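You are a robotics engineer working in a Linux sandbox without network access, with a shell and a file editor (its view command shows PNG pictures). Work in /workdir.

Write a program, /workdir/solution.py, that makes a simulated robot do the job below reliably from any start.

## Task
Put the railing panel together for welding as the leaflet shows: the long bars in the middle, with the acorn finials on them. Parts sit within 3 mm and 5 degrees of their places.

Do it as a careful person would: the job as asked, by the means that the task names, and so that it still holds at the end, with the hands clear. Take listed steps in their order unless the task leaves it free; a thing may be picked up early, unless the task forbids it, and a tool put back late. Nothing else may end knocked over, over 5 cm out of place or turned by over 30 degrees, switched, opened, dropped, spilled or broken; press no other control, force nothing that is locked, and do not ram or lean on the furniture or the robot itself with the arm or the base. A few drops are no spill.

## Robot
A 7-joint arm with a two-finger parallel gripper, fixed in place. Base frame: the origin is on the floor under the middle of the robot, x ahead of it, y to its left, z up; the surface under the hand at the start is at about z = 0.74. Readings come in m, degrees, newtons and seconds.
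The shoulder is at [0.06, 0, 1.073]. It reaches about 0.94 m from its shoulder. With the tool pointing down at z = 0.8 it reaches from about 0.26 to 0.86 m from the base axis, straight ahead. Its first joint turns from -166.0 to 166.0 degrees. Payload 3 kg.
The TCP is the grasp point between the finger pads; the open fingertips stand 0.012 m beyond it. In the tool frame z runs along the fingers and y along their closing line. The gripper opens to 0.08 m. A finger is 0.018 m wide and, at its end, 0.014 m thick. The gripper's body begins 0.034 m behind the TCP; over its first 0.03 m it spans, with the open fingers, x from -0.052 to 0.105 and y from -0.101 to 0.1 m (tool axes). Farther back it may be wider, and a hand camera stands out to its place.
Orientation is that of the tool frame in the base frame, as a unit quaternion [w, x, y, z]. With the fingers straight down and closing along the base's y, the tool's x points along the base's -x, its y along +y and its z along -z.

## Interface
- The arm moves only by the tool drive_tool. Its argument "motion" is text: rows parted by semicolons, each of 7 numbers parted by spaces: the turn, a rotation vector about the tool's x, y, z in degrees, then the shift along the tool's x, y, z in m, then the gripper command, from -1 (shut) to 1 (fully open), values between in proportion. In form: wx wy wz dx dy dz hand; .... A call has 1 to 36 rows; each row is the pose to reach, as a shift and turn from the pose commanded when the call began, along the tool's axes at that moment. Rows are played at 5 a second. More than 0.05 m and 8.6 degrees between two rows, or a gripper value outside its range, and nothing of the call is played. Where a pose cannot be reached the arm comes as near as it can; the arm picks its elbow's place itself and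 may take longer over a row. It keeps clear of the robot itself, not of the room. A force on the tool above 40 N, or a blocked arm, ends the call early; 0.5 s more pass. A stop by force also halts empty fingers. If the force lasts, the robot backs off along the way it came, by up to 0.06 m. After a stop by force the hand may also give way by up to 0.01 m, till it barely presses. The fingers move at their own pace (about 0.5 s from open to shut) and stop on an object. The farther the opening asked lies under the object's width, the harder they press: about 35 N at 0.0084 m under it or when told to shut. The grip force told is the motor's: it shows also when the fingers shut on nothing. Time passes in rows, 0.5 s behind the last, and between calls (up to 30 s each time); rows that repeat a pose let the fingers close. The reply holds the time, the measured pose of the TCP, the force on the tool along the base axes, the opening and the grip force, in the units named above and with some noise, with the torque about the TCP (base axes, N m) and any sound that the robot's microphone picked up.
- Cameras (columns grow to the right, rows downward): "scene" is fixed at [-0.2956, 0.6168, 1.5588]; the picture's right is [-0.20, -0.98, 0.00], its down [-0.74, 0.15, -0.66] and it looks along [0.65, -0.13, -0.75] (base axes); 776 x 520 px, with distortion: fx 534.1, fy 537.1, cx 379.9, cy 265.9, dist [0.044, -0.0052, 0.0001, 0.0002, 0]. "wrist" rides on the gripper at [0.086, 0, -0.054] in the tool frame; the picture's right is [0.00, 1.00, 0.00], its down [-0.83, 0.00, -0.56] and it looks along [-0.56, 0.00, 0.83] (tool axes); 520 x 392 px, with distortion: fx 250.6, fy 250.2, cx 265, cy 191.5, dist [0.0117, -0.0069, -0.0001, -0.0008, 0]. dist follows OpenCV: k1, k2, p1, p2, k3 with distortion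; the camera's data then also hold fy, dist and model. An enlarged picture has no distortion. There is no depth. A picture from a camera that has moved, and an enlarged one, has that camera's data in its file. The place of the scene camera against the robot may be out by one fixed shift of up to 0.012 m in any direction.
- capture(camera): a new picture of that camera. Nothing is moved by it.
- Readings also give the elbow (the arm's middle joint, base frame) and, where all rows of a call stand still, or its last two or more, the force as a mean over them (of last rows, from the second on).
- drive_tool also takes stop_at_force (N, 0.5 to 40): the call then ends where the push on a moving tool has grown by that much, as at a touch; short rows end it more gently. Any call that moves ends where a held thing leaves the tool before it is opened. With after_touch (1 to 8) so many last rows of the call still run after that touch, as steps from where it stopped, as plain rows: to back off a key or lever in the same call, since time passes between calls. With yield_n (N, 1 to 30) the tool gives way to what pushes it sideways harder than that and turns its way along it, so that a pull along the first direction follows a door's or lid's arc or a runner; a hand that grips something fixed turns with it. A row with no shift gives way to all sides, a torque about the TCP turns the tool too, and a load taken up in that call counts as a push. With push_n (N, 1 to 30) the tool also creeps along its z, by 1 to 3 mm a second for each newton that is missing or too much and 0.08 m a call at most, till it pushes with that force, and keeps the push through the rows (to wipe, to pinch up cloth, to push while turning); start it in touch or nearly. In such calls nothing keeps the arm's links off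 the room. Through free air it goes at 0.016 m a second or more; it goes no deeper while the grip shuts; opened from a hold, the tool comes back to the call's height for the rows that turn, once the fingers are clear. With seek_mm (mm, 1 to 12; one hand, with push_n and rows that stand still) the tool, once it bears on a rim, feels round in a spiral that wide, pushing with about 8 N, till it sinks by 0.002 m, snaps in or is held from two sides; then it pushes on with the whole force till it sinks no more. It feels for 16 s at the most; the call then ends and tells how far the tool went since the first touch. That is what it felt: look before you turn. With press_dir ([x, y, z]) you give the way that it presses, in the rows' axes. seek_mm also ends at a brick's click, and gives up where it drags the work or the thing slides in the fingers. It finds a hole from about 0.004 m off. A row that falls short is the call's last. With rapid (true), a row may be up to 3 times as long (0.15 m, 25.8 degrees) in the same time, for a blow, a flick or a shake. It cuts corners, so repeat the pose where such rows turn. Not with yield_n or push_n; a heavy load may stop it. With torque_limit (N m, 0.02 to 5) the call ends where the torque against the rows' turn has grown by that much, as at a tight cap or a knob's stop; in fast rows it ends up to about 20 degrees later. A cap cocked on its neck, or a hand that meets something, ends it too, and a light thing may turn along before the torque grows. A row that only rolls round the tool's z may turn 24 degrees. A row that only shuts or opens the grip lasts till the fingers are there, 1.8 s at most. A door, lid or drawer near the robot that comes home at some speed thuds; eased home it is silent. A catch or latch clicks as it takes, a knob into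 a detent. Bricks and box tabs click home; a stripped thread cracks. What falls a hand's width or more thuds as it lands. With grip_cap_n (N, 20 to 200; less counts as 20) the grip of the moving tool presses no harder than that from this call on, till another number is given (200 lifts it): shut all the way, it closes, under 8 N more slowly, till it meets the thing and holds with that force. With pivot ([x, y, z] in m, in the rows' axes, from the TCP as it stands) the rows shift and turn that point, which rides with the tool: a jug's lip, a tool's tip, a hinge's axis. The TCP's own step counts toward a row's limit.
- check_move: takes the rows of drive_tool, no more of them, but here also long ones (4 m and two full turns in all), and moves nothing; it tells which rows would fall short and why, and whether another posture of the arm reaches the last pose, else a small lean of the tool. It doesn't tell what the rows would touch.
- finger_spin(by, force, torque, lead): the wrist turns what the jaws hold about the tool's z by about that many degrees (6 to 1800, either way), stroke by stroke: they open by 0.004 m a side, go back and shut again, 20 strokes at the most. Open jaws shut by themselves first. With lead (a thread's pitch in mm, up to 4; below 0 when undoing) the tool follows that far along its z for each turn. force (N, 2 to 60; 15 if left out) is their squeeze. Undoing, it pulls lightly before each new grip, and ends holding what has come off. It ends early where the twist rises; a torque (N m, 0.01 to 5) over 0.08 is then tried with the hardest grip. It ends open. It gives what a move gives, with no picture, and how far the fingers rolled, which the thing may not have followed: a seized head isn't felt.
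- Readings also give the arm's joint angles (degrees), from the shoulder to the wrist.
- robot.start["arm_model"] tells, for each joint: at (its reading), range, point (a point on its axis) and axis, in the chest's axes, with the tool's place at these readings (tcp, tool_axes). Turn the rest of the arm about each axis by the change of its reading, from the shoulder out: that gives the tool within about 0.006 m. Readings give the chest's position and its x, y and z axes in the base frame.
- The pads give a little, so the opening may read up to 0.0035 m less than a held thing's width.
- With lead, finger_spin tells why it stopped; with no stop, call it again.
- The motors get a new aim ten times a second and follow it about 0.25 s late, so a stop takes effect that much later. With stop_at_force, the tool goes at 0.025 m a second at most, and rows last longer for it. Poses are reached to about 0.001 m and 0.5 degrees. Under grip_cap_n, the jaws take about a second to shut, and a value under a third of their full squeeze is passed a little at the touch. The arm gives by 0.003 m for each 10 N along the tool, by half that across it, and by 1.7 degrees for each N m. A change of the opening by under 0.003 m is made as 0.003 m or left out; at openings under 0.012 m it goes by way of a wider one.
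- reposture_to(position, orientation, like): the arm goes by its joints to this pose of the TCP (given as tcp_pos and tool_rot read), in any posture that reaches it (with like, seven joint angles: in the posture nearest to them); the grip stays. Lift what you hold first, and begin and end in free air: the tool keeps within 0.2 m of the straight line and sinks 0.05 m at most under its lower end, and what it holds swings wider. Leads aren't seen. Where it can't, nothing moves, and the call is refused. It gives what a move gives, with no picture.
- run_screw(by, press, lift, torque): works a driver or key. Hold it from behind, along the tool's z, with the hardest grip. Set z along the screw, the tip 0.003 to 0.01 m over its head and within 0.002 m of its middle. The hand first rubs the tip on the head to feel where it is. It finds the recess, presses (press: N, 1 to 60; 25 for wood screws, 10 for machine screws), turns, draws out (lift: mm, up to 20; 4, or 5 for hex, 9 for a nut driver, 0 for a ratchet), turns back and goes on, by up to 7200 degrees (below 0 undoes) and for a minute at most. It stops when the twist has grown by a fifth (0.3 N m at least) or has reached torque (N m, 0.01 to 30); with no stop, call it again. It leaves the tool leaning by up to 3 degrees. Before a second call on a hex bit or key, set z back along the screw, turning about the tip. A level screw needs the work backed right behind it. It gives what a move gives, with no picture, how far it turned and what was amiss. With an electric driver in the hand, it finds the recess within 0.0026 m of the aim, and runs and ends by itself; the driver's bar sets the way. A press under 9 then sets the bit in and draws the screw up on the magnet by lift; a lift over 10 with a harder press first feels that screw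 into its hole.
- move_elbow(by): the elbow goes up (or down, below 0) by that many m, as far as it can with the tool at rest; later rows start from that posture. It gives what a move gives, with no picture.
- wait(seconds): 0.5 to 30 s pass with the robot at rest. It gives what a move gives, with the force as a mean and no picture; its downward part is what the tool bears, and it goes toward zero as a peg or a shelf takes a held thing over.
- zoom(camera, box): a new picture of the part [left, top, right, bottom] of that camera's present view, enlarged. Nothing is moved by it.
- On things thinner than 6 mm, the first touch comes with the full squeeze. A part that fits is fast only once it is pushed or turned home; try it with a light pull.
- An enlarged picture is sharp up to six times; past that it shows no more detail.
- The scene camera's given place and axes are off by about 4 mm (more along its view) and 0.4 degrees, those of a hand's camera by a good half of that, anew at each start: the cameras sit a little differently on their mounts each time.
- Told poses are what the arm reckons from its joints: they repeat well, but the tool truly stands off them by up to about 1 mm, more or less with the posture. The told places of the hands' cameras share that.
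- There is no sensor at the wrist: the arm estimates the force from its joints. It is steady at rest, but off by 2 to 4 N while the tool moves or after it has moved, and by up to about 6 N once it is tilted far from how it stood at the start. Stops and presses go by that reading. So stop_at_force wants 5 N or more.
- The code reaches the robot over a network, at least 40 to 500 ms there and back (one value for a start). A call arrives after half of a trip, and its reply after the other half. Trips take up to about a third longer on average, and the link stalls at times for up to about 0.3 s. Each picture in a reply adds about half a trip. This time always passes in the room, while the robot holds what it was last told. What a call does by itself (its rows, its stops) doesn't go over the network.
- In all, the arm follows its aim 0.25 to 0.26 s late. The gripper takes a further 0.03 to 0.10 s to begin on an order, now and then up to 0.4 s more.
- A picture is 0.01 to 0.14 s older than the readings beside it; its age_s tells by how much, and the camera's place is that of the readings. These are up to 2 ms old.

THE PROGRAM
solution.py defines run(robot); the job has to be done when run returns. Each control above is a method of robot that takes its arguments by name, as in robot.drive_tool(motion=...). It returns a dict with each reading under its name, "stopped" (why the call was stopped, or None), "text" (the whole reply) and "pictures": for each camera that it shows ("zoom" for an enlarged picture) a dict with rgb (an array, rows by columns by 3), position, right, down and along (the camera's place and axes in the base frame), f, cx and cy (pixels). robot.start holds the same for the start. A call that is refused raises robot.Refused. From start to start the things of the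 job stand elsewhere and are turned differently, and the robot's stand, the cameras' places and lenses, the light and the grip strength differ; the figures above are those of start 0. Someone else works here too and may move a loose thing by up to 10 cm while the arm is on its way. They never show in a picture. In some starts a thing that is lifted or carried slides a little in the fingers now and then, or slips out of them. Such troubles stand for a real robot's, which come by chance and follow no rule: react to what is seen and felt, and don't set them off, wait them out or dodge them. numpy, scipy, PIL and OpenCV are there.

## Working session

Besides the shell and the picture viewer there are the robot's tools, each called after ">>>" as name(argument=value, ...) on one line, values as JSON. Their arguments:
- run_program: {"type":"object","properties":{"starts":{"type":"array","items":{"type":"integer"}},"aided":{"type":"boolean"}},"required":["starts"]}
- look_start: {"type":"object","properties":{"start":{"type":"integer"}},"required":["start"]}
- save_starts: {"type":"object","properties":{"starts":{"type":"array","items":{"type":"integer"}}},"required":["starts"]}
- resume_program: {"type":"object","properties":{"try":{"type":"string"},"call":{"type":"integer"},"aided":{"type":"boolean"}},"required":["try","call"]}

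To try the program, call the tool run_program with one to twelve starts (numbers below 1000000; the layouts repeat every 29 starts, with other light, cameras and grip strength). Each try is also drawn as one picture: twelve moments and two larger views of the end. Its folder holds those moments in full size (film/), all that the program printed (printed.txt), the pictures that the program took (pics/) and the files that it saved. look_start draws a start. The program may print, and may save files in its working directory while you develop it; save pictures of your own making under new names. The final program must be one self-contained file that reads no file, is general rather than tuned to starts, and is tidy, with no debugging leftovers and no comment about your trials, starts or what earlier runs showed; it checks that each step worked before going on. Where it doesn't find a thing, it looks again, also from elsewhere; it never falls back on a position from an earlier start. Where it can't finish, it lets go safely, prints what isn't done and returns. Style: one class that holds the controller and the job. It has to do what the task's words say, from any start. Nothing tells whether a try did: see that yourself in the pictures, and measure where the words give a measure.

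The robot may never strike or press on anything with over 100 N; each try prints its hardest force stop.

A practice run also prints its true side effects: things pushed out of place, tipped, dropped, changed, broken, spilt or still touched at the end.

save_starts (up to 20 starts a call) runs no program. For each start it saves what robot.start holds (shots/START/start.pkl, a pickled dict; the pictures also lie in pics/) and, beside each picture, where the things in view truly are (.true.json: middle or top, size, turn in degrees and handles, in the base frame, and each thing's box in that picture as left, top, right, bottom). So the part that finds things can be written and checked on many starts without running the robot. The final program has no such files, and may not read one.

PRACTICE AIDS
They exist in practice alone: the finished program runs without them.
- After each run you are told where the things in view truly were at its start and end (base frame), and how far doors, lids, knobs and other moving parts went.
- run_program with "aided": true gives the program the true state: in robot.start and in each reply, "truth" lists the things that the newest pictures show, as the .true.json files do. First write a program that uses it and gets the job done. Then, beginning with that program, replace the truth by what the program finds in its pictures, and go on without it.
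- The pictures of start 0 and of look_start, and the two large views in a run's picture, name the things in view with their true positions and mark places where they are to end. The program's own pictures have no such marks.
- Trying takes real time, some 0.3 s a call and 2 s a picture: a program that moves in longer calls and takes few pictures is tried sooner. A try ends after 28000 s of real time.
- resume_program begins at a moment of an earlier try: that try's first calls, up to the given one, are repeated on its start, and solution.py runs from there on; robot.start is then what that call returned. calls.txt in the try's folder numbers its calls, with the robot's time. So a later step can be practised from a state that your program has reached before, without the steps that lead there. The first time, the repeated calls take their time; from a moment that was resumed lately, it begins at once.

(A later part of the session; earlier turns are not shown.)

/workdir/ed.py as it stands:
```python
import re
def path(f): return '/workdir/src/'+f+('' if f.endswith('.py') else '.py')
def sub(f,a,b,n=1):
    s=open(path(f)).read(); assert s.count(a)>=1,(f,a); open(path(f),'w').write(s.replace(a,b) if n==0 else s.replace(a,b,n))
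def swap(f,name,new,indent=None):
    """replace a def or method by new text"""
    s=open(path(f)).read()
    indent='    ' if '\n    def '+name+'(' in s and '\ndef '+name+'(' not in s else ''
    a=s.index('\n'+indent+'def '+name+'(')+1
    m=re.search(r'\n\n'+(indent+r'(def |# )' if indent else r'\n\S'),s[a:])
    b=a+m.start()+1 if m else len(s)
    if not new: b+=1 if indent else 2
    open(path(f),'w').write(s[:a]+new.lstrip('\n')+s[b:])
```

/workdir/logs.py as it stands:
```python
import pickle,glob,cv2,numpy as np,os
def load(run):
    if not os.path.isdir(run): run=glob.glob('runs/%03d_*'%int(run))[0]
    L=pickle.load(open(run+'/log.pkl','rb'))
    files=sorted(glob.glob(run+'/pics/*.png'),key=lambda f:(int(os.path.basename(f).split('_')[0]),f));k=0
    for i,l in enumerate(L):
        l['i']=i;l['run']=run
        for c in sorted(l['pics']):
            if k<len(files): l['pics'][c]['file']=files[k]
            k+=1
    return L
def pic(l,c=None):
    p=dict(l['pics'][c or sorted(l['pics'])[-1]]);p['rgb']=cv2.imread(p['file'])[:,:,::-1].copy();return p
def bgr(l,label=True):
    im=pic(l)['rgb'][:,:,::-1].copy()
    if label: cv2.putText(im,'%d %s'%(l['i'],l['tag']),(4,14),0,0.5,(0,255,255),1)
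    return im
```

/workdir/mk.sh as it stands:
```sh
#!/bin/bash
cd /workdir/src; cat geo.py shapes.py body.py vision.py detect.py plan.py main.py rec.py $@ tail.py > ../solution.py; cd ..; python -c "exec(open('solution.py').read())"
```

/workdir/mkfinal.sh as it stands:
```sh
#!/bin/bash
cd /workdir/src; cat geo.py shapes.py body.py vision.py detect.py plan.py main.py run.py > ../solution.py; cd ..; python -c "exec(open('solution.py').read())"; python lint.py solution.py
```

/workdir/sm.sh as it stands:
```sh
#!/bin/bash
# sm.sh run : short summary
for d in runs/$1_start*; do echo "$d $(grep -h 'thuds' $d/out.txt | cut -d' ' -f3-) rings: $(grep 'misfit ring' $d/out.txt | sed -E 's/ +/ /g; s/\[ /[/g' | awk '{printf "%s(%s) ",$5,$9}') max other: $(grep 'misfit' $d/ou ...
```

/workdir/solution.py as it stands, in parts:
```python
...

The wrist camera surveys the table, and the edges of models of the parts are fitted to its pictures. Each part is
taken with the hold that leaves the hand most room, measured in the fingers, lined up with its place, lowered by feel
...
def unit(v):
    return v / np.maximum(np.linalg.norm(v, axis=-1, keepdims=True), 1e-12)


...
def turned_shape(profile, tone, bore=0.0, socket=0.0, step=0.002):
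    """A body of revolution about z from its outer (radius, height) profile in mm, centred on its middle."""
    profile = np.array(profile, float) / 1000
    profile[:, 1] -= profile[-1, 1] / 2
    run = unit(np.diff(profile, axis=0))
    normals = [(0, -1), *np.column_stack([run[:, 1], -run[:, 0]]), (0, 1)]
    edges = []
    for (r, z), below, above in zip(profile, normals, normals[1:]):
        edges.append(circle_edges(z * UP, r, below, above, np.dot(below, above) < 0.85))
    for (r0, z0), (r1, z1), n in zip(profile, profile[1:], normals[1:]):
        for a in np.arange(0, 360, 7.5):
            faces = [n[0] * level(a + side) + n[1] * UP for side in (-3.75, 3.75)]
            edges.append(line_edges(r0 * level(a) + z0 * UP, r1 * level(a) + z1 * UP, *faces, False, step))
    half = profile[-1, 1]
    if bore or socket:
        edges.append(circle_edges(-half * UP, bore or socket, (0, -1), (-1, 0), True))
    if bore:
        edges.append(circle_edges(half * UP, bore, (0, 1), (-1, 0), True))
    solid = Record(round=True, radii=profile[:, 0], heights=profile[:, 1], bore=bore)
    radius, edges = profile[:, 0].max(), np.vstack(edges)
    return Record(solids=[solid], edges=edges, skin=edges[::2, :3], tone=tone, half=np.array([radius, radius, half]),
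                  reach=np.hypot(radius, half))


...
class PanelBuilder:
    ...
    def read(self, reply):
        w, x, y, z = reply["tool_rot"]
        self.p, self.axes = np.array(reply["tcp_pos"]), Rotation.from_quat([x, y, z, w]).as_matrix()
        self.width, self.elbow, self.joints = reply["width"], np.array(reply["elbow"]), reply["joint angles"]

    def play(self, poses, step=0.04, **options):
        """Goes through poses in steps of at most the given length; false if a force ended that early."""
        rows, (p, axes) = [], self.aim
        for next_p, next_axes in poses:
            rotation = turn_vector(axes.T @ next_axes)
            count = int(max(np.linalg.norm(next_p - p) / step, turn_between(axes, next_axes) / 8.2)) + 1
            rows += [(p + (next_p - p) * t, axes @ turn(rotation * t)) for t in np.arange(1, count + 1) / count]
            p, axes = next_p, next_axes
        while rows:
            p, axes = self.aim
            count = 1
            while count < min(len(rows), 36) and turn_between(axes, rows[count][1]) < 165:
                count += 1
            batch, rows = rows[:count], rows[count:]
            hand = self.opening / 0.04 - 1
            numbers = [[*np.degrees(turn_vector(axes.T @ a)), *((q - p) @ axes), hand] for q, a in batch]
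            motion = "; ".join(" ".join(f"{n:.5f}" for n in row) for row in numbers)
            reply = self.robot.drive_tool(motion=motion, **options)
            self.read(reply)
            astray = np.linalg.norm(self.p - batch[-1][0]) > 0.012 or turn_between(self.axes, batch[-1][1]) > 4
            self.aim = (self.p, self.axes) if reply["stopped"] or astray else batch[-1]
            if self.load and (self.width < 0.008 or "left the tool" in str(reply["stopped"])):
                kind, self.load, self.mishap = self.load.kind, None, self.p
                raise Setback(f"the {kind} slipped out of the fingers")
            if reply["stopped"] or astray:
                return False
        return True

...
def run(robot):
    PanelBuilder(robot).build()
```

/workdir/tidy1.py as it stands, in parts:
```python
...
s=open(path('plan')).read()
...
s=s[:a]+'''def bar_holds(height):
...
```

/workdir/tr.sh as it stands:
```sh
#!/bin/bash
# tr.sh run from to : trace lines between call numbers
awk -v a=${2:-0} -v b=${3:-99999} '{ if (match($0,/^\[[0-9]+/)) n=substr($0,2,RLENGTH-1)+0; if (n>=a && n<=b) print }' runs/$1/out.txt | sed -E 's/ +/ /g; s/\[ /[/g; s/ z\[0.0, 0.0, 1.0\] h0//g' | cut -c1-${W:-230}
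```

```bash
cd /workdir && python - <<'EOF'
from ed import *
sub('shapes','''    run = unit(np.diff(profile, axis=0))
    normals = [(0, -1), *np.column_stack([run[:, 1], -run[:, 0]]), (0, 1)]''','''    slopes = unit(np.diff(profile, axis=0))
    normals = [(0, -1), *np.column_stack([slopes[:, 1], -slopes[:, 0]]), (0, 1)]''')
EOF
./mkfinal.sh; cat > replay.py <<'EOF'
import sys,time
from logs import *
G={};exec(open(sys.argv[2] if len(sys.argv)>2 else 'solution.py').read(),G)
L=load('runs/'+sys.argv[1])
class End(BaseException): pass
class R:
    class Refused(Exception): pass
    def __init__(s): s.i=0; s.start=s.rep(L[0])
    def rep(s,l):
        r=dict(l['reply']); r['pictures']={c:pic(l,c) for c in l['pics']}; return r
    def __getattr__(s,name):
        def call(**k):
            s.i+=1; l=L[s.i]
            same=l['name']==name
            if same and name=='drive_tool':
                a,b=(np.array(m['motion'].replace(';',' ').split(),float) for m in (k,l['args']))
                same=len(a)==len(b) and np.abs(a-b).max()<2e-4
            elif same and name=='zoom': same=k==l['args']
            if not same: print('DIVERGES at',s.i,'of',len(L),l['tag'],name,l['name']); raise End
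            return s.rep(l)
        return call
r=R();t=time.time()
try: G['run'](r); print('same to the end',r.i,len(L))
except End: pass
print(sys.argv[1],round(time.time()-t))
EOF
./sm.sh 027 | cut -c1-160 | head -60; (python replay.py 027_start9 > r1.txt 2>&1 &) ; timeout 500 python replay.py 027_start53; cat r1.txt
```

```text
unused method __init__
unused run
twice []
unread fields ['slopes', 'offsets', 'weights', 'spans', 'margin', 'release']
120 0
125 0
130 0
140 0
1995 lines
runs/027_start10 thuds [(255, 'line_up')] rings:  max other: inf inf
runs/027_start12 thuds [] rings: 0.73(-0.3) 0.2(-0.1) 0.14(-0.3)  max other: 0.53 0.53
runs/027_start14 thuds [] rings: 0.27(-0.5) 0.88(0.2) 0.77(-0.6) 0.34(-0.2)  max other: 0.44 0.54
runs/027_start53 thuds [] rings: 0.39(0.5) 0.42(0.5) 0.38(1.)  max other: 0.59 0.65
runs/027_start54 thuds [] rings: 0.53(-0.7) 0.29(-0.1) 0.25(0.3)  max other: 0.4 0.62
runs/027_start56 thuds [] rings: 0.22(0.4) 0.18(-0.1) 0.56(0.4)  max other: 0.43 0.61
runs/027_start6 thuds [] rings: 0.5(0.1) 0.22(0.4) 0.33(-0.9)  max other: 0.52 0.54
runs/027_start7 thuds [(294, 'line_up')] rings: 0.34(-0.3) 0.33(-0.4) 0.3(-0.5)  max other: 0.56 0.57
runs/027_start8 thuds [(287, 'line_up'), (446, 'line_up')] rings: inf(-7.7) 0.41(0.2) 0.62(0.2) 0.27(0.6)  max other: 0.43 0.56
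runs/027_start9 thuds [] rings: 0.4(0.7) 0.39(0.5) 0.27(-0.3)  max other: 0.47 0.61
DIVERGES at 68 of 529 study drive_tool drive_tool
027_start53 24
```

```bash
cd /workdir && sleep 20; cat r1.txt; cd src_v9 && cat geo.py shapes.py body.py vision.py detect.py plan.py main.py ../src/run.py > ../old.py; cd ..; (python replay.py 027_start9 old.py > r2.txt 2>&1 &) ; timeout 500 python replay.py 027_start53 old.py; sleep 20; cat r2.txt; cat dv.py | head -30
```

```text
DIVERGES at 68 of 529 study drive_tool drive_tool
027_start53 39
from vt import *
def wview(l):
    w=l['world'];return mkview(l,w['mount'])
def wthings(l):
    w=l['world'];T=[thing(*t) for t in w['things']]
    if w['load']:
        k,p,a=w['load'];R=rot_of({'tool_rot':l['rot']});T.append(thing(k,np.array(l['tcp'])+R@p,R@a))
    return T
def shot(l,k=1,over=True):
    v=wview(l);T=wthings(l)
    im=draw(v,[t for t in T if np.linalg.norm(t.p-v.eye)<0.6] if over else [],T,k=k) if over else cv2.resize(v.rgb[:,:,::-1],None,fx=k,fy=k,interpolation=cv2.INTER_CUBIC)
    cv2.putText(im,'%d %s'%(l['i'],l['tag']),(4,14),0,0.5,(0,255,255),1);return im
if __name__=='__main__':
    ims=[]
    for a in sys.argv[3:]:
        run,ids=a.split(':');L=load('runs/'+run)
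        for i in ids.split(','):
            over=not i.endswith('r');i=int(i.rstrip('r'))
            while L[i]['name']!='zoom': i-=1
            ims.append(shot(L[i],1,over))
    mont(ims,'v/'+sys.argv[1],int(sys.argv[2]),520)
```

```bash
cd /workdir && cat r1.txt r2.txt; python - <<'EOF'
s=open('replay.py').read()
s=s.replace("            if same and name=='drive_tool':","            OUT.append((name,k))\n            if False:").replace("            elif same and name=='zoom': same=k==l['args']\n","").replace("class End","OUT=[]\nclass End")
s+="pickle.dump(OUT,open('/tmp/out_%s_%s.pkl'%(sys.argv[1],sys.argv[2]),'wb'))\n"
open('replay.py','w').write(s)
EOF
pkill -f replay.py; (timeout 550 python replay.py 027_start7 old.py > r2.txt 2>&1 &) ; timeout 550 python replay.py 027_start7 solution.py; sleep 10; cat r2.txt
```

```text
Setback: the hand has no room to set the sleeve in.
DIVERGES at 293 of 666 pick drive_tool drive_tool
027_start9 96
Setback: the arm was stopped on its way.
DIVERGES at 147 of 553 pick drive_tool zoom
027_start7 53
Setback: the arm was stopped on its way.
DIVERGES at 147 of 553 pick drive_tool zoom
027_start7 53
```

```bash
cd /workdir && (timeout 550 python replay.py 027_start9 old.py > r2.txt 2>&1 &) ; timeout 550 python replay.py 027_start9 solution.py; sleep 10; cat r2.txt; python - <<'EOF'
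import pickle
for r in ('027_start7','027_start9'):
    a,b=(pickle.load(open('/tmp/out_%s_%s.pkl'%(r,f),'rb')) for f in ('old.py','solution.py'))
    d=[i for i,(x,y) in enumerate(zip(a,b)) if x!=y]
    print(len(a),len(b),d[:5])
    if d: print(a[d[0]],b[d[0]])
EOF
grep -n Setback runs/027_start9/out.txt; W=160 ./tr.sh 027_start9 215 300
```

```text
Setback: the hand has no room to set the sleeve in.
Setback: the arm was stopped on its way.
DIVERGES at 295 of 666 pick drive_tool zoom
027_start9 88
Setback: the hand has no room to set the sleeve in.
Setback: the arm was stopped on its way.
DIVERGES at 295 of 666 pick drive_tool zoom
027_start9 89
147 147 []
295 295 []
87:Setback: the hand has no room to set the sleeve in.
135:Setback: the hand has no room to set the sleeve in.
144:Setback: the sleeve slipped out of the fingers.
174:Setback: the hand has no room to set the ring in.
215:Setback: the rail is not where it was.
[222 466s] misfit sleeve 0.39 [0.69, 0.68] [-0.1 0.5 1.1] [0. 0.3 -0. ]
[222 466s] ===== sleeve -0.099
[222 466s] pick sleeve [633.3 191. 752.3] att [150. 45. -0.] grip [-4.9 0. 8.9] rel [109.7 45. -0. ] 0.003 0.022
[228 482s] feel True [-0.3 -0.1 -0.3] [3.3, -0.7, 2.6]
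[230 484s] gripped 0.0241 [0.79, 0.79, 0.77, 0.77]
[234 492s] base [-0.3 -0.1 0.2] 0.10 tips [0.2 0.4 0. ] [0.79, 0.67]
[238 497s] load [-0.1 -0.8 -0.4] [-0.9 -1.3 -0. ] True 0.76
[238 497s] release [110.4 46.3 0.6] 0.003 0.0231
[240 506s] feel True [0.2 0.1 0.7] [3.7, -1.7, -0.8]
[249 525s] misfit sleeve 0.44 [0.76, 0.74] [-0.6 0.8 0.8] [-0.2 -0. 0. ]
[249 525s] ===== sleeve 0.099
[249 525s] pick sleeve [548.8 140.2 752.3] att [-60. 45. -0.] grip [-2.1 0. 6.1] rel [139.8 45. -0. ] 0.003 0.022
[255 537s] feel True [0.4 0.8 0.2] [-1.4, 1.9, 2.9]
[257 540s] gripped 0.0244 [0.8, 0.8, 0.76, 0.76]
[262 552s] base [0.4 -0.1 0.2] -0.04 tips [-0.1 0.3 0. ] [0.7, 0.68]
[265 555s] load [-1.5 -1.1 -2.2] [-0.2 -19.3 -0. ] True 0.68
Setback: the hand has no room to set the sleeve in.
[266 563s] set down sleeve [475.1 145.8 752.3] z[0.0, 0.0, 1.0] h109
[266 563s] set down sleeve [475.1 145.8 752.3] z[-0.33, 0.94, 0.0] h109
[266 563s] set down sleeve [475.1 145.8 752.3] z[0.33, -0.94, 0.0] h-71
[266 563s] set down sleeve [475.1 145.8 752.3] z[-0.9, 0.43, 0.0] h154
[266 563s] set down sleeve [475.1 145.8 752.3] z[0.43, 0.9, 0.0] h64
[266 563s] set down sleeve [475.1 145.8 752.3] z[-0.43, -0.9, 0.0] h-116
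[266 563s] set down sleeve [475.1 145.8 752.3] z[0.9, -0.43, 0.0] h-26
[266 563s] set down sleeve [475.1 145.8 752.3] z[0.94, 0.33, 0.0] h19
[266 563s] set down sleeve [475.1 145.8 752.3] z[-0.94, -0.33, 0.0] h-161
[266 563s] set down sleeve [614.6 393.4 752.3] z[0.0, 0.0, 1.0] h125
[266 563s] set down sleeve [614.6 393.4 752.3] z[-0.58, 0.82, 0.0] h125
[266 563s] set down sleeve [614.6 393.4 752.3] z[0.58, -0.82, 0.0] h-55
[266 563s] set down sleeve [614.6 393.4 752.3] z[-0.99, 0.17, 0.0] h170
[266 563s] set down sleeve [614.6 393.4 752.3] z[0.17, 0.99, 0.0] h80
[266 563s] set down sleeve [614.6 393.4 752.3] z[-0.17, -0.99, 0.0] h-100
[266 563s] set down sleeve [614.6 393.4 752.3] z[0.99, -0.17, 0.0] h-10
[266 563s] set down sleeve [614.6 393.4 752.3] z[0.82, 0.58, 0.0] h35
[266 563s] set down sleeve [614.6 393.4 752.3] z[-0.82, -0.58, 0.0] h-145
[266 563s] set down sleeve [467.2 384.4 752.3] z[0.0, 0.0, 1.0] h133
[266 563s] set down sleeve [467.2 384.4 752.3] z[-0.69, 0.73, 0.0] h133
[266 563s] set down sleeve [467.2 384.4 752.3] z[0.69, -0.73, 0.0] h-47
[266 563s] set down sleeve [467.2 384.4 752.3] z[-1.0, 0.03, 0.0] h178
[266 563s] set down sleeve [467.2 384.4 752.3] z[0.03, 1.0, 0.0] h88
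[266 563s] set down sleeve [467.2 384.4 752.3] z[-0.03, -1.0, 0.0] h-92
[266 563s] set down sleeve [467.2 384.4 752.3] z[1.0, -0.03, 0.0] h-2
[266 563s] set down sleeve [467.2 384.4 752.3] z[0.73, 0.69, 0.0] h43
[266 563s] set down sleeve [467.2 384.4 752.3] z[-0.73, -0.69, 0.0] h-137
[266 563s] set down sleeve [600. 148.2 752.3] z[0.0, 0.0, 1.0] h105
[266 563s] set down sleeve [600. 148.2 752.3] z[-0.26, 0.96, 0.0] h105
[266 563s] set down sleeve [600. 148.2 752.3] z[0.26, -0.96, 0.0] h-75
[266 563s] set down sleeve [600. 148.2 752.3] z[-0.87, 0.49, 0.0] h150
[266 563s] set down sleeve [600. 148.2 752.3] z[0.49, 0.87, 0.0] h60
[266 563s] set down sleeve [600. 148.2 752.3] z[-0.49, -0.87, 0.0] h-120
[266 563s] set down sleeve [600. 148.2 752.3] z[0.87, -0.49, 0.0] h-30
[266 563s] set down sleeve [600. 148.2 752.3] z[0.96, 0.26, 0.0] h15
[266 563s] set down sleeve [600. 148.2 752.3] z[-0.96, -0.26, 0.0] h-165
[266 563s] set down sleeve [475.1 145.8 755.4] z[-0.12, -0.31, 0.94] h-111
[269 578s] load [0.1 0.9 -0.1] [0.1 1.1 0. ] True 0.66
[272 584s] feel True [0.1 -0.2 0.4] [-0.1, -0.3, 5.1]
[292 624s] survey cpu 73 missing {} ['leaflet', 'tray', 'rack'] base [494.8 -130.3 740.4] z[0.0, 0.0, 1.0] h20
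 rail 596 -320; rail 455 -413; ring 681 -398; ring 429 -291; acorn 562 64; ball 550 295; acorn 692 112; ball 747 163; ring 664 -638; sleev 475 146
[292 624s] ===== sleeve 0.099
[292 624s] pick sleeve [475.1 145.8 755.4] z[-0.12, -0.31, 0.94] h-111 att [249.1 25.7 -0.2] grip [-2.1 0. 6.1] rel [139.7 45. -0. ] 0.003 0.022
[298 645s] feel True [0.3 0.1 -0.5] [-0.8, -0.4, 3.7]
[300 648s] gripped 0.0241 [0.72, 0.73, 0.56, 0.48]
```

```bash
cd /workdir && ./mk.sh
```

```text
(no output)
```

>>> run_program(starts=[57,58,59,118,61,120,63,127,71,84,68,74])

```text
start 57: the program ran to its end; ended at 1663 s after 696 calls; force stops 0; side effects: rail bar3 on the floor; rail ring1 on the floor; picture: runs/030_start57/film.png
truly, at the start (base frame, m): railing base middle [0.4, 0.293, 0.758], turned 120.0 degrees; short round bar middle [0.163, 0.523, 0.82], turned -45.0 degrees; spacer sleeve middle [0.195, 0.306, 0.752], turned 149.0 degrees; ball finial middle [0.595, 0.35, 0.763], turned -5.0 degrees; long round bar middle [0.269, 0.629, 0.834], turned -45.0 degrees; spacer sleeve middle [0.326, 0.174, 0.752], turned -93.0 degrees; acorn finial middle [0.556, 0.393, 0.764], turned -50.0 degrees; long round bar middle [0.198, 0.559, 0.834], turned -45.0 degrees; spacer sleeve middle [0.421, 0.678, 0.752], turned 102.0 degrees; acorn finial middle [0.329, 0.596, 0.764], turned 65.0 degrees; short round bar middle [0.233, 0.594, 0.82], turned -45.0 degrees; spacer sleeve middle [0.027, 0.528, 0.752], turned -170.0 degrees; ball finial middle [0.61, 0.431, 0.763], turned 35.0 degrees; drilled rail middle [0.633, 0.204, 0.747], turned -149.0 degrees; drilled rail middle [0.723, 0.105, 0.747], turned 41.0 degrees; tube ring middle [0.882, 0.086, 0.764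], turned -56.0 degrees
truly, at the end (base frame, m): railing base middle [0.4, 0.293, 0.758], turned 120.0 degrees; short round bar middle [0.45, 0.207, 0.825], turned -57.0 degrees; spacer sleeve middle [0.383, 0.322, 0.788], turned 82.0 degrees; ball finial middle [0.595, 0.35, 0.763], turned -5.0 degrees; long round bar middle [0.383, 0.322, 0.839], turned -49.0 degrees; spacer sleeve middle [0.45, 0.207, 0.788], turned 152.0 degrees; acorn finial middle [0.556, 0.393, 0.764], turned -50.0 degrees; long round bar middle [0.416, 0.265, 0.838], turned -48.0 degrees; spacer sleeve middle [0.35, 0.378, 0.788], turned 15.0 degrees; acorn finial middle [0.329, 0.596, 0.764], turned 65.0 degrees; spacer sleeve middle [0.416, 0.265, 0.788], turned 130.0 degrees; ball finial middle [0.61, 0.431, 0.763], turned 35.0 degrees; drilled rail middle [0.399, 0.293, 0.808], turned -60.0 degrees; drilled rail middle [0.723, 0.105, 0.747], turned 41.0 degrees; tube ring middle [0.433, 0.235, 0.84], turned -61.0 degrees; tube ring middle [0.79, -0.151, 0.01], turned 118.0 degrees
Setback: the ring slipped out of the fingers.
Setback: no ring is to be seen.
Setback: no ring is to be seen.
Setback: no ring is to be seen.
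Setback: no ring is to be seen.
Setback: no ring is to be seen.
Setback: the ring slipped out of the fingers.
Setback: no ring is to be seen.
Setback: no ring is to be seen.
Not done: ring, rail, ball finial, ball finial, acorn finial, acorn finial

start 58: the program ran to its end; ended at 1018 s after 460 calls; force stops 0; side effects: none; picture: runs/030_start58/film.png
truly, at the start (base frame, m): railing base middle [0.476, 0.41, 0.758], turned 144.0 degrees; short round bar middle [0.198, 0.629, 0.82], turned -45.0 degrees; spacer sleeve middle [0.432, 0.716, 0.752], turned -168.0 degrees; ball finial middle [0.484, 0.634, 0.763], turned 21.0 degrees; long round bar middle [0.304, 0.735, 0.834], turned -45.0 degrees; spacer sleeve middle [0.277, 0.551, 0.752], turned 169.0 degrees; acorn finial middle [0.275, 0.793, 0.764], turned 149.0 degrees; long round bar middle [0.233, 0.665, 0.834], turned -45.0 degrees; spacer sleeve middle [0.072, 0.576, 0.752], turned 3.0 degrees; acorn finial middle [0.517, 0.681, 0.764], turned -102.0 degrees; short round bar middle [0.269, 0.7, 0.82], turned -45.0 degrees; spacer sleeve middle [0.216, 0.534, 0.752], turned -44.0 degrees; ball finial middle [0.342, 0.63, 0.763], turned -150.0 degrees; drilled rail middle [0.748, 0.391, 0.747], turned 143.0 degrees; drilled rail middle [0.7, 0.191, 0.747], turned 45.0 degrees; tube ring middle [0.647, 0.235, 0.764], turned -82.0 degrees
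truly, at the end (base frame, m): railing base middle [0.476, 0.41, 0.758], turned 144.0 degrees; short round bar middle [0.556, 0.351, 0.824], turned -36.0 degrees; spacer sleeve middle [0.45, 0.429, 0.788], turned 52.0 degrees; ball finial middle [0.396, 0.467, 0.909], turned 16.0 degrees; long round bar middle [0.449, 0.429, 0.838], turned -50.0 degrees; spacer sleeve middle [0.396, 0.468, 0.788], turned 133.0 degrees; acorn finial middle [0.45, 0.429, 0.938], turned 53.0 degrees; long round bar middle [0.503, 0.39, 0.839], turned -49.0 degrees; spacer sleeve middle [0.503, 0.39, 0.788], turned -3.0 degrees; acorn finial middle [0.504, 0.389, 0.938], turned -78.0 degrees; short round bar middle [0.396, 0.468, 0.824], turned -36.0 degrees; spacer sleeve middle [0.556, 0.351, 0.788], turned -170.0 degrees; ball finial middle [0.556, 0.351, 0.909], turned -155.0 degrees; drilled rail middle [0.477, 0.409, 0.872], turned 144.0 degrees; drilled rail middle [0.476, 0.409, 0.808], turned -36.0 degrees; tube ring middle [0.477, 0.409, 0.84], turned -36.0 degrees

start 59: the program ran to its end; ended at 994 s after 486 calls; force stops 0; side effects: none; picture: runs/030_start59/film.png
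truly, at the start (base frame, m): railing base middle [0.456, 0.342, 0.758], turned -180.0 degrees; short round bar middle [0.198, 0.559, 0.82], turned -45.0 degrees; spacer sleeve middle [0.285, 0.503, 0.752], turned -130.0 degrees; ball finial middle [0.433, 0.678, 0.763], turned -44.0 degrees; long round bar middle [0.304, 0.665, 0.834], turned -45.0 degrees; spacer sleeve middle [0.426, 0.59, 0.752], turned 13.0 degrees; acorn finial middle [0.627, 0.459, 0.764], turned -5.0 degrees; long round bar middle [0.233, 0.594, 0.834], turned -45.0 degrees; spacer sleeve middle [0.264, 0.429, 0.752], turned 12.0 degrees; acorn finial middle [0.485, 0.616, 0.764], turned 27.0 degrees; short round bar middle [0.269, 0.629, 0.82], turned -45.0 degrees; spacer sleeve middle [0.183, 0.441, 0.752], turned -163.0 degrees; ball finial middle [0.317, 0.814, 0.763], turned 160.0 degrees; drilled rail middle [0.642, 0.184, 0.747], turned -124.0 degrees; drilled rail middle [0.835, 0.221, 0.747], turned -152.0 degrees; tube ring middle [0.579, 0.026, 0.764], turned -52.0 degrees
truly, at the end (base frame, m): railing base middle [0.457, 0.342, 0.758], turned -180.0 degrees; short round bar middle [0.358, 0.341, 0.825], turned -89.0 degrees; spacer sleeve middle [0.49, 0.342, 0.788], turned -33.0 degrees; ball finial middle [0.359, 0.341, 0.909], turned -44.0 degrees; long round bar middle [0.424, 0.342, 0.839], turned -45.0 degrees; spacer sleeve middle [0.555, 0.342, 0.788], turned -107.0 degrees; acorn finial middle [0.49, 0.342, 0.938], turned -35.0 degrees; long round bar middle [0.49, 0.342, 0.839], turned -45.0 degrees; spacer sleeve middle [0.358, 0.341, 0.788], turned 26.0 degrees; acorn finial middle [0.425, 0.342, 0.938], turned 28.0 degrees; short round bar middle [0.556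, 0.342, 0.825], turned -90.0 degrees; spacer sleeve middle [0.424, 0.341, 0.788], turned 166.0 degrees; ball finial middle [0.557, 0.343, 0.909], turned -95.0 degrees; drilled rail middle [0.457, 0.342, 0.808], turned -180.0 degrees; drilled rail middle [0.458, 0.343, 0.872], turned -180.0 degrees; tube ring middle [0.524, 0.342, 0.84], turned 180.0 degrees

start 118: the program ran to its end; ended at 1119 s after 530 calls; force stops 0; side effects: none; picture: runs/030_start118/film.png
truly, at the start (base frame, m): railing base middle [0.589, 0.244, 0.758], turned 63.0 degrees; short round bar middle [0.198, 0.488, 0.82], turned -45.0 degrees; spacer sleeve middle [0.381, 0.255, 0.752], turned 3.0 degrees; ball finial middle [0.502, 0.533, 0.763], turned -77.0 degrees; long round bar middle [0.304, 0.594, 0.834], turned -45.0 degrees; spacer sleeve middle [0.411, 0.637, 0.752], turned -20.0 degrees; acorn finial middle [0.369, 0.566, 0.764], turned -51.0 degrees; long round bar middle [0.233, 0.523, 0.834], turned -45.0 degrees; spacer sleeve middle [0.302, 0.476, 0.752], turned -166.0 degrees; acorn finial middle [0.558, 0.631, 0.764], turned 142.0 degrees; short round bar middle [0.269, 0.559, 0.82], turned -45.0 degrees; spacer sleeve middle [0.457, 0.03, 0.752], turned 69.0 degrees; ball finial middle [0.444, 0.421, 0.763], turned -138.0 degrees; drilled rail middle [0.658, 0.118, 0.747], turned 44.0 degrees; drilled rail middle [0.665, 0.035, 0.747], turned 48.0 degrees; tube ring middle [0.811, -0.14, 0.764], turned 137.0 degrees
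truly, at the end (base frame, m): railing base middle [0.589, 0.244, 0.758], turned 63.0 degrees; short round bar middle [0.544, 0.157, 0.824], turned -118.0 degrees; spacer sleeve middle [0.544, 0.157, 0.788], turned -99.0 degrees; ball finial middle [0.544, 0.156, 0.909], turned -60.0 degrees; long round bar middle [0.605, 0.274, 0.838], turned -41.0 degrees; spacer sleeve middle [0.605, 0.274, 0.788], turned -16.0 degrees; acorn finial middle [0.574, 0.215, 0.938], turned -63.0 degrees; long round bar middle [0.574, 0.215, 0.838], turned -58.0 degrees; spacer sleeve middle [0.635, 0.332, 0.788], turned -29.0 degrees; acorn finial middle [0.605, 0.275, 0.938], turned -20.0 degrees; short round bar middle [0.635, 0.333, 0.824], turned -28.0 degrees; spacer sleeve middle [0.574, 0.216, 0.788], turned 73.0 degrees; ball finial middle [0.636, 0.333, 0.909], turned -121.0 degrees; drilled rail middle [0.59, 0.245, 0.808], turned 63.0 degrees; drilled rail middle [0.589, 0.245, 0.872], turned 63.0 degrees; tube ring middle [0.589, 0.244, 0.84], turned 63.0 degrees

start 61: the simulator could not run this start; take another

start 120: the simulator could not run this start; take another

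start 63: the simulator could not run this start; take another

start 127: the program ran to its end; ended at 1098 s after 536 calls; force stops 0; side effects: none; picture: runs/030_start127/film.png
truly, at the start (base frame, m): railing base middle [0.535, -0.057, 0.758], turned -90.0 degrees; short round bar middle [0.485, 0.305, 0.82], turned -90.0 degrees; spacer sleeve middle [0.744, 0.101, 0.752], turned -139.0 degrees; ball finial middle [0.607, 0.269, 0.763], turned -90.0 degrees; long round bar middle [0.635, 0.305, 0.834], turned -90.0 degrees; spacer sleeve middle [0.572, 0.158, 0.752], turned 94.0 degrees; acorn finial middle [0.722, -0.021, 0.764], turned -122.0 degrees; long round bar middle [0.535, 0.305, 0.834], turned -90.0 degrees; spacer sleeve middle [0.36, -0.043, 0.752], turned -15.0 degrees; acorn finial middle [0.649, 0.065, 0.764], turned -40.0 degrees; short round bar middle [0.585, 0.305, 0.82], turned -90.0 degrees; spacer sleeve middle [0.421, -0.023, 0.752], turned 164.0 degrees; ball finial middle [0.707, 0.187, 0.763], turned 160.0 degrees; drilled rail middle [0.557, -0.296, 0.747], turned -3.0 degrees; drilled rail middle [0.479, -0.4, 0.747], turned -177.0 degrees; tube ring middle [0.36, -0.486, 0.764], turned 119.0 degrees
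truly, at the end (base frame, m): railing base middle [0.535, -0.057, 0.758], turned -90.0 degrees; short round bar middle [0.535, 0.042, 0.824], turned -133.0 degrees; spacer sleeve middle [0.535, 0.041, 0.788], turned -154.0 degrees; ball finial middle [0.535, 0.041, 0.909], turned -89.0 degrees; long round bar middle [0.535, -0.024, 0.838], turned -120.0 degrees; spacer sleeve middle [0.535, -0.024, 0.788], turned 109.0 degrees; acorn finial middle [0.536, -0.091, 0.938], turned -121.0 degrees; long round bar middle [0.536, -0.09, 0.839], turned -134.0 degrees; spacer sleeve middle [0.536, -0.155, 0.788], turned -14.0 degrees; acorn finial middle [0.535, -0.023, 0.938], turned 80.0 degrees; short round bar middle [0.536, -0.156, 0.824], turned -135.0 degrees; spacer sleeve middle [0.535, -0.09, 0.788], turned 149.0 degrees; ball finial middle [0.536, -0.155, 0.909], turned 160.0 degrees; drilled rail middle [0.536, -0.058, 0.808], turned -90.0 degrees; drilled rail middle [0.535, -0.058, 0.872], turned -90.0 degrees; tube ring middle [0.537, -0.124, 0.84], turned 90.0 degrees

start 71: the program ran to its end; ended at 939 s after 466 calls; force stops 0; side effects: none; picture: runs/030_start71/film.png
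truly, at the start (base frame, m): railing base middle [0.284, -0.351, 0.758], turned 49.0 degrees; short round bar middle [0.559, -0.057, 0.82], turned -135.0 degrees; spacer sleeve middle [0.409, -0.132, 0.752], turned 84.0 degrees; ball finial middle [0.622, -0.351, 0.763], turned 138.0 degrees; long round bar middle [0.665, -0.163, 0.834], turned -135.0 degrees; spacer sleeve middle [0.313, -0.138, 0.752], turned -146.0 degrees; acorn finial middle [0.741, -0.114, 0.764], turned -18.0 degrees; long round bar middle [0.594, -0.092, 0.834], turned -135.0 degrees; spacer sleeve middle [0.14, -0.283, 0.752], turned -63.0 degrees; acorn finial middle [0.575, -0.185, 0.764], turned 146.0 degrees; short round bar middle [0.629, -0.127, 0.82], turned -135.0 degrees; spacer sleeve middle [0.588, -0.001, 0.752], turned -4.0 degrees; ball finial middle [0.503, -0.232, 0.763], turned 111.0 degrees; drilled rail middle [0.42, -0.477, 0.747], turned -108.0 degrees; drilled rail middle [0.114, -0.565, 0.747], turned -44.0 degrees; tube ring middle [0.155, -0.738, 0.764], turned 178.0 degrees
truly, at the end (base frame, m): railing base middle [0.284, -0.351, 0.758], turned 50.0 degrees; short round bar middle [0.348, -0.276, 0.824], turned -161.0 degrees; spacer sleeve middle [0.263, -0.376, 0.788], turned 32.0 degrees; ball finial middle [0.22, -0.426, 0.909], turned 143.0 degrees; long round bar middle [0.305, -0.326, 0.838], turned -130.0 degrees; spacer sleeve middle [0.348, -0.276, 0.788], turned 143.0 degrees; acorn finial middle [0.262, -0.377, 0.938], turned -14.0 degrees; long round bar middle [0.262, -0.376, 0.839], turned -134.0 degrees; spacer sleeve middle [0.22, -0.426, 0.788], turned -88.0 degrees; acorn finial middle [0.305, -0.326, 0.938], turned 106.0 degrees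; short round bar middle [0.219, -0.426, 0.824], turned -161.0 degrees; spacer sleeve middle [0.305, -0.326, 0.788], turned -72.0 degrees; ball finial middle [0.349, -0.276, 0.909], turned 115.0 degrees; drilled rail middle [0.284, -0.352, 0.808], turned -130.0 degrees; drilled rail middle [0.283, -0.351, 0.872], turned -131.0 degrees; tube ring middle [0.241, -0.4, 0.84], turned 49.0 degrees

start 84: the simulator could not run this start; take another

start 68: the program ran to its end; ended at 1248 s after 601 calls; force stops 0; side effects: none; picture: runs/030_start68/film.png
truly, at the start (base frame, m): railing base middle [0.455, 0.326, 0.758], turned -133.0 degrees; short round bar middle [0.092, 0.665, 0.82], turned -45.0 degrees; spacer sleeve middle [0.002, 0.567, 0.752], turned -87.0 degrees; ball finial middle [0.497, 0.523, 0.763], turned 146.0 degrees; long round bar middle [0.198, 0.771, 0.834], turned -45.0 degrees; spacer sleeve middle [0.168, 0.54, 0.752], turned 146.0 degrees; acorn finial middle [0.344, 0.677, 0.764], turned -151.0 degrees; long round bar middle [0.127, 0.7, 0.834], turned -45.0 degrees; spacer sleeve middle [0.217, 0.513, 0.752], turned -102.0 degrees; acorn finial middle [0.238, 0.701, 0.764], turned -70.0 degrees; short round bar middle [0.163, 0.735, 0.82], turned -45.0 degrees; spacer sleeve middle [0.103, 0.563, 0.752], turned -151.0 degrees; ball finial middle [0.386, 0.602, 0.763], turned 71.0 degrees; drilled rail middle [0.627, 0.306, 0.747], turned 40.0 degrees; drilled rail middle [0.856, 0.208, 0.747], turned 67.0 degrees; tube ring middle [0.457, 0.144, 0.764], turned 28.0 degrees
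truly, at the end (base frame, m): railing base middle [0.455, 0.326, 0.758], turned -133.0 degrees; short round bar middle [0.387, 0.254, 0.824], turned -43.0 degrees; spacer sleeve middle [0.433, 0.302, 0.788], turned -40.0 degrees; ball finial middle [0.387, 0.254, 0.909], turned 147.0 degrees; long round bar middle [0.478, 0.35, 0.838], turned -43.0 degrees; spacer sleeve middle [0.387, 0.254, 0.788], turned -152.0 degrees; acorn finial middle [0.433, 0.302, 0.938], turned -145.0 degrees; long round bar middle [0.432, 0.302, 0.839], turned -42.0 degrees; spacer sleeve middle [0.478, 0.35, 0.788], turned -160.0 degrees; acorn finial middle [0.478, 0.35, 0.938], turned -68.0 degrees; short round bar middle [0.523, 0.398, 0.824], turned -42.0 degrees; spacer sleeve middle [0.524, 0.398, 0.788], turned 78.0 degrees; ball finial middle [0.523, 0.398, 0.909], turned 74.0 degrees; drilled rail middle [0.456, 0.326, 0.808], turned 47.0 degrees; drilled rail middle [0.454, 0.326, 0.872], turned -133.0 degrees; tube ring middle [0.409, 0.278, 0.84], turned -133.0 degrees
Setback: no rail is to be seen.
Setback: no rail is to be seen.
Setback: no rail is to be seen.
Setback: no rail is to be seen.
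Setback: no rail is to be seen.
Setback: no rail is to be seen.

start 74: the program ran to its end; ended at 1181 s after 547 calls; force stops 0; side effects: none; picture: runs/030_start74/film.png
truly, at the start (base frame, m): railing base middle [0.408, 0.398, 0.758], turned 125.0 degrees; short round bar middle [0.163, 0.665, 0.82], turned -45.0 degrees; spacer sleeve middle [0.415, 0.759, 0.752], turned -33.0 degrees; ball finial middle [0.306, 0.603, 0.763], turned 71.0 degrees; long round bar middle [0.269, 0.771, 0.834], turned -45.0 degrees; spacer sleeve middle [0.166, 0.842, 0.752], turned 49.0 degrees; acorn finial middle [0.596, 0.532, 0.764], turned -140.0 degrees; long round bar middle [0.198, 0.7, 0.834], turned -45.0 degrees; spacer sleeve middle [0.561, 0.477, 0.752], turned 87.0 degrees; acorn finial middle [0.342, 0.67, 0.764], turned -115.0 degrees; short round bar middle [0.233, 0.735, 0.82], turned -45.0 degrees; spacer sleeve middle [0.259, 0.57, 0.752], turned 101.0 degrees; ball finial middle [0.494, 0.596, 0.763], turned -108.0 degrees; drilled rail middle [0.568, 0.235, 0.747], turned 33.0 degrees; drilled rail middle [0.73, 0.264, 0.747], turned 55.0 degrees; tube ring middle [0.871, 0.193, 0.764], turned 170.0 degrees
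truly, at the end (base frame, m): railing base middle [0.408, 0.398, 0.758], turned 125.0 degrees; short round bar middle [0.351, 0.479, 0.824], turned -56.0 degrees; spacer sleeve middle [0.465, 0.318, 0.788], turned 152.0 degrees; ball finial middle [0.465, 0.317, 0.909], turned 92.0 degrees; long round bar middle [0.39, 0.426, 0.838], turned -41.0 degrees; spacer sleeve middle [0.352, 0.48, 0.788], turned -82.0 degrees; acorn finial middle [0.427, 0.371, 0.938], turned -135.0 degrees; long round bar middle [0.428, 0.371, 0.838], turned -41.0 degrees; spacer sleeve middle [0.428, 0.371, 0.788], turned 169.0 degrees; acorn finial middle [0.389, 0.426, 0.938], turned -124.0 degrees; spacer sleeve middle [0.39, 0.425, 0.788], turned -38.0 degrees; ball finial middle [0.351, 0.48, 0.909], turned -118.0 degrees; drilled rail middle [0.408, 0.398, 0.872], turned 125.0 degrees; drilled rail middle [0.409, 0.399, 0.808], turned 125.0 degrees; tube ring middle [0.446, 0.345, 0.84], turned 125.0 degrees; tube ring middle [0.41, 0.398, 0.84], turned -55.0 degrees
Setback: the rail is not where it was.
Setback: the hand has no room to set the ring in.
```

```bash
cd /workdir; ./sm.sh 030; grep -n "=====\|Setback" runs/030_start57/out.txt | cut -c1-100 | tail -24; W=220 ./tr.sh 030_start57 290 420 | grep -v "set down"
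```

```text
runs/030_start118 thuds [] rings: 0.28(0.4) 0.37(1.1) 3.14(-9.3) 0.38(-0.6)  max other: 0.43 0.48
runs/030_start120  rings:  max other: 
runs/030_start127 thuds [] rings: 0.4(-0.3) 0.5(-1.4) 0.13(-0.2)  max other: 0.48 0.61
runs/030_start57 thuds [(323, 'clear_hand'), (649, 'clear_hand')] rings: 0.55(-0.) inf(7.7) 0.37(0.9) inf(8.) inf(7.8) inf(8.1) inf(8.2) inf(7.7) inf(7.9) inf(8.)  max other: 0.59 0.62
runs/030_start58 thuds [] rings: 0.28(-0.6) 0.5(-1.2) 0.37(-0.7)  max other: 0.51 0.54
runs/030_start59 thuds [] rings: 0.22(-0.) 0.37(0.4) 2.18(6.4) 0.4(0.1)  max other: 0.57 0.63
runs/030_start61  rings:  max other: 
runs/030_start63  rings:  max other: 
runs/030_start68 thuds [] rings: 0.52(-0.3) 0.27(-0.) 0.33(-0.6)  max other: inf inf
runs/030_start71 thuds [] rings: 0.38(-0.9) 0.32(0.3) 0.11(0.3)  max other: 0.47 0.52
runs/030_start74 thuds [] rings: 0.23(-0.6) 0.38(0.2) 0.26(0.2)  max other: 0.66 0.73
runs/030_start84  rings:  max other: 
63:[196 401s] ===== sleeve 0.033
72:[220 447s] ===== sleeve -0.099
81:[245 496s] ===== sleeve 0.099
90:[269 548s] ===== rail 0.0
101:[291 589s] ===== ring 0.0
110:[313 632s] ===== ring -0.066
114:Setback: the ring slipped out of the fingers.
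119:[348 713s] ===== ring -0.066
128:[370 759s] ===== ring 0.066
129:Setback: no ring is to be seen.
134:[392 812s] ===== ring 0.066
135:Setback: no ring is to be seen.
140:[417 874s] ===== ring 0.066
142:Setback: no ring is to be seen.
147:[531 1215s] ===== ring 0.066
148:Setback: no ring is to be seen.
152:[553 1266s] ===== ring 0.066
153:Setback: no ring is to be seen.
157:[571 1309s] ===== ring 0.066
163:Setback: the ring slipped out of the fingers.
167:[671 1607s] ===== ring 0.066
168:Setback: no ring is to be seen.
173:[693 1656s] ===== ring 0.066
174:Setback: no ring is to be seen.
[291 589s] misfit rail 0.59 [0.78, 0.77] [1.4 1.1 -0.3] [0. 0. -0.3]
[291 589s] ===== ring 0.0
[291 589s] pick ring [469.7 32.3 764. ] z[-0.1, 0.99, 0.0] h96 att [185.9 10. -0. ] grip [-13. 26.5 0. ] rel [-59.7 -10. 0. ] 0.0015 0.013
[297 601s] feel True [0.1 -0.1 -0. ] [-2.0, 0.9, -0.7]
[299 604s] gripped 0.0198 [0.86, 0.85, 0.94, 0.94]
[304 613s] load [0.6 -0.4 -0.3] [-0.1 0.1 -0. ] True 0.8
[304 613s] base [-0.8 0.3 -0.2] 0.01 tips [0. 0. 0.] [0.76, 0.62, 0.0]
[304 613s] release [-59.7 -10.1 0.1] 0.0015 0.0133
[306 620s] feel True [0.5 0. 0.8] [-3.3, 0.1, 0.4]
[313 632s] misfit ring 0.55 [0.62, 0.62] [1.6 -0. 0.2] [0. -0. 0.]
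[313 632s] ===== ring -0.066
[313 632s] pick ring [535.4 -33.2 764. ] z[0.87, 0.5, 0.0] h30 att [-60.1 -10. 0. ] grip [13. 21. 0.] rel [120.3 15. -0. ] 0.003 0.006
[319 645s] feel True [-0.1 0. -0.3] [-3.7, -1.3, 1.9]
[321 648s] gripped 0.0198 [0.86, 0.87, 0.88, 0.88]
Setback: the ring slipped out of the fingers.
[344 700s] study [180. 915. 755.] [] [0.32]
[348 713s] misfit ring inf [0.11, 0.13] [2.4 7.7 0.8] [0. 0. -0.3]
[348 713s] survey cpu 113 missing {'ring': 1} ['leaflet', 'tray', 'rack', [156.0, 891.0]] base [400.7 293. 740.2] z[0.0, 0.0, 1.0] h120
 rail 724 105; ball 595 350; ball 611 431; acorn 556 393; acorn 330 596; ring 882 86
[348 713s] ===== ring -0.066
[348 713s] pick ring [882.4 86.4 764. ] z[0.83, 0.56, 0.0] h34 att [124.1 -25. -0. ] grip [13. 21. 0.] rel [120.3 15. -0. ] 0.003 0.006
[355 726s] feel True [0.2 -0.8 -0.3] [-4.1, -1.5, 0.7]
[357 729s] gripped 0.0198 [0.89, 0.91, 0.82, 0.83]
[361 737s] load [1.1 0.1 -0.8] [0.1 -0.5 0. ] True 0.88
[361 737s] base [-0.2 -0.1 -0.5] 0.04 tips [0. 0. 0.] [0.68, 0.0, 0.56]
[361 737s] release [120.3 15.5 -0.1] 0.003 0.0081
[363 746s] feel True [-0.4 0.3 0.1] [-4.2, 1.9, 1.2]
[370 759s] misfit ring 0.37 [0.66, 0.66] [-0.7 0.9 0. ] [0. -0. -1.3]
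[370 759s] ===== ring 0.066
Setback: no ring is to be seen.
[388 801s] study [329.6 595.9 764.5] ['acorn finial [329.5 596.1 764.5]'] [0.77]
[392 812s] misfit ring inf [0.1, 0.15] [0.4 8. 0.9] [-0. 0. -0.3]
[392 812s] survey cpu 123 missing {'ring': 1} ['leaflet', 'tray', 'rack'] base [400.5 292.8 739.8] z[0.0, 0.0, 1.0] h120
 rail 724 105; ball 595 350; ball 611 431; acorn 556 393; acorn 329 596
[392 812s] ===== ring 0.066
Setback: no ring is to be seen.
[413 863s] study [329.5 596.1 764.5] ['acorn finial [329.7 596.1 764.5]'] [0.78]
[417 874s] misfit ring inf [0.11, 0.13] [1.4 7.8 0.5] [-0. -0. 0.2]
[417 874s] survey cpu 130 missing {'ring': 1} ['leaflet', 'tray', 'rack'] base [400.4 292.8 740.2] z[0.0, 0.0, 1.0] h120
 rail 724 105; ball 595 350; ball 611 431; acorn 556 393; acorn 330 596
[417 874s] ===== ring 0.066grep: runs/030_start120/out.txt: No such file or directory
grep: runs/030_start120/out.txt: No such file or directory
grep: runs/030_start120/out.txt: No such file or directory
grep: runs/030_start61/out.txt: No such file or directory
grep: runs/030_start61/out.txt: No such file or directory
grep: runs/030_start61/out.txt: No such file or directory
grep: runs/030_start63/out.txt: No such file or directory
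grep: runs/030_start63/out.txt: No such file or directory
grep: runs/030_start63/out.txt: No such file or directory
grep: runs/030_start84/out.txt: No such file or directory
grep: runs/030_start84/out.txt: No such file or directory
grep: runs/030_start84/out.txt: No such file or directory
```

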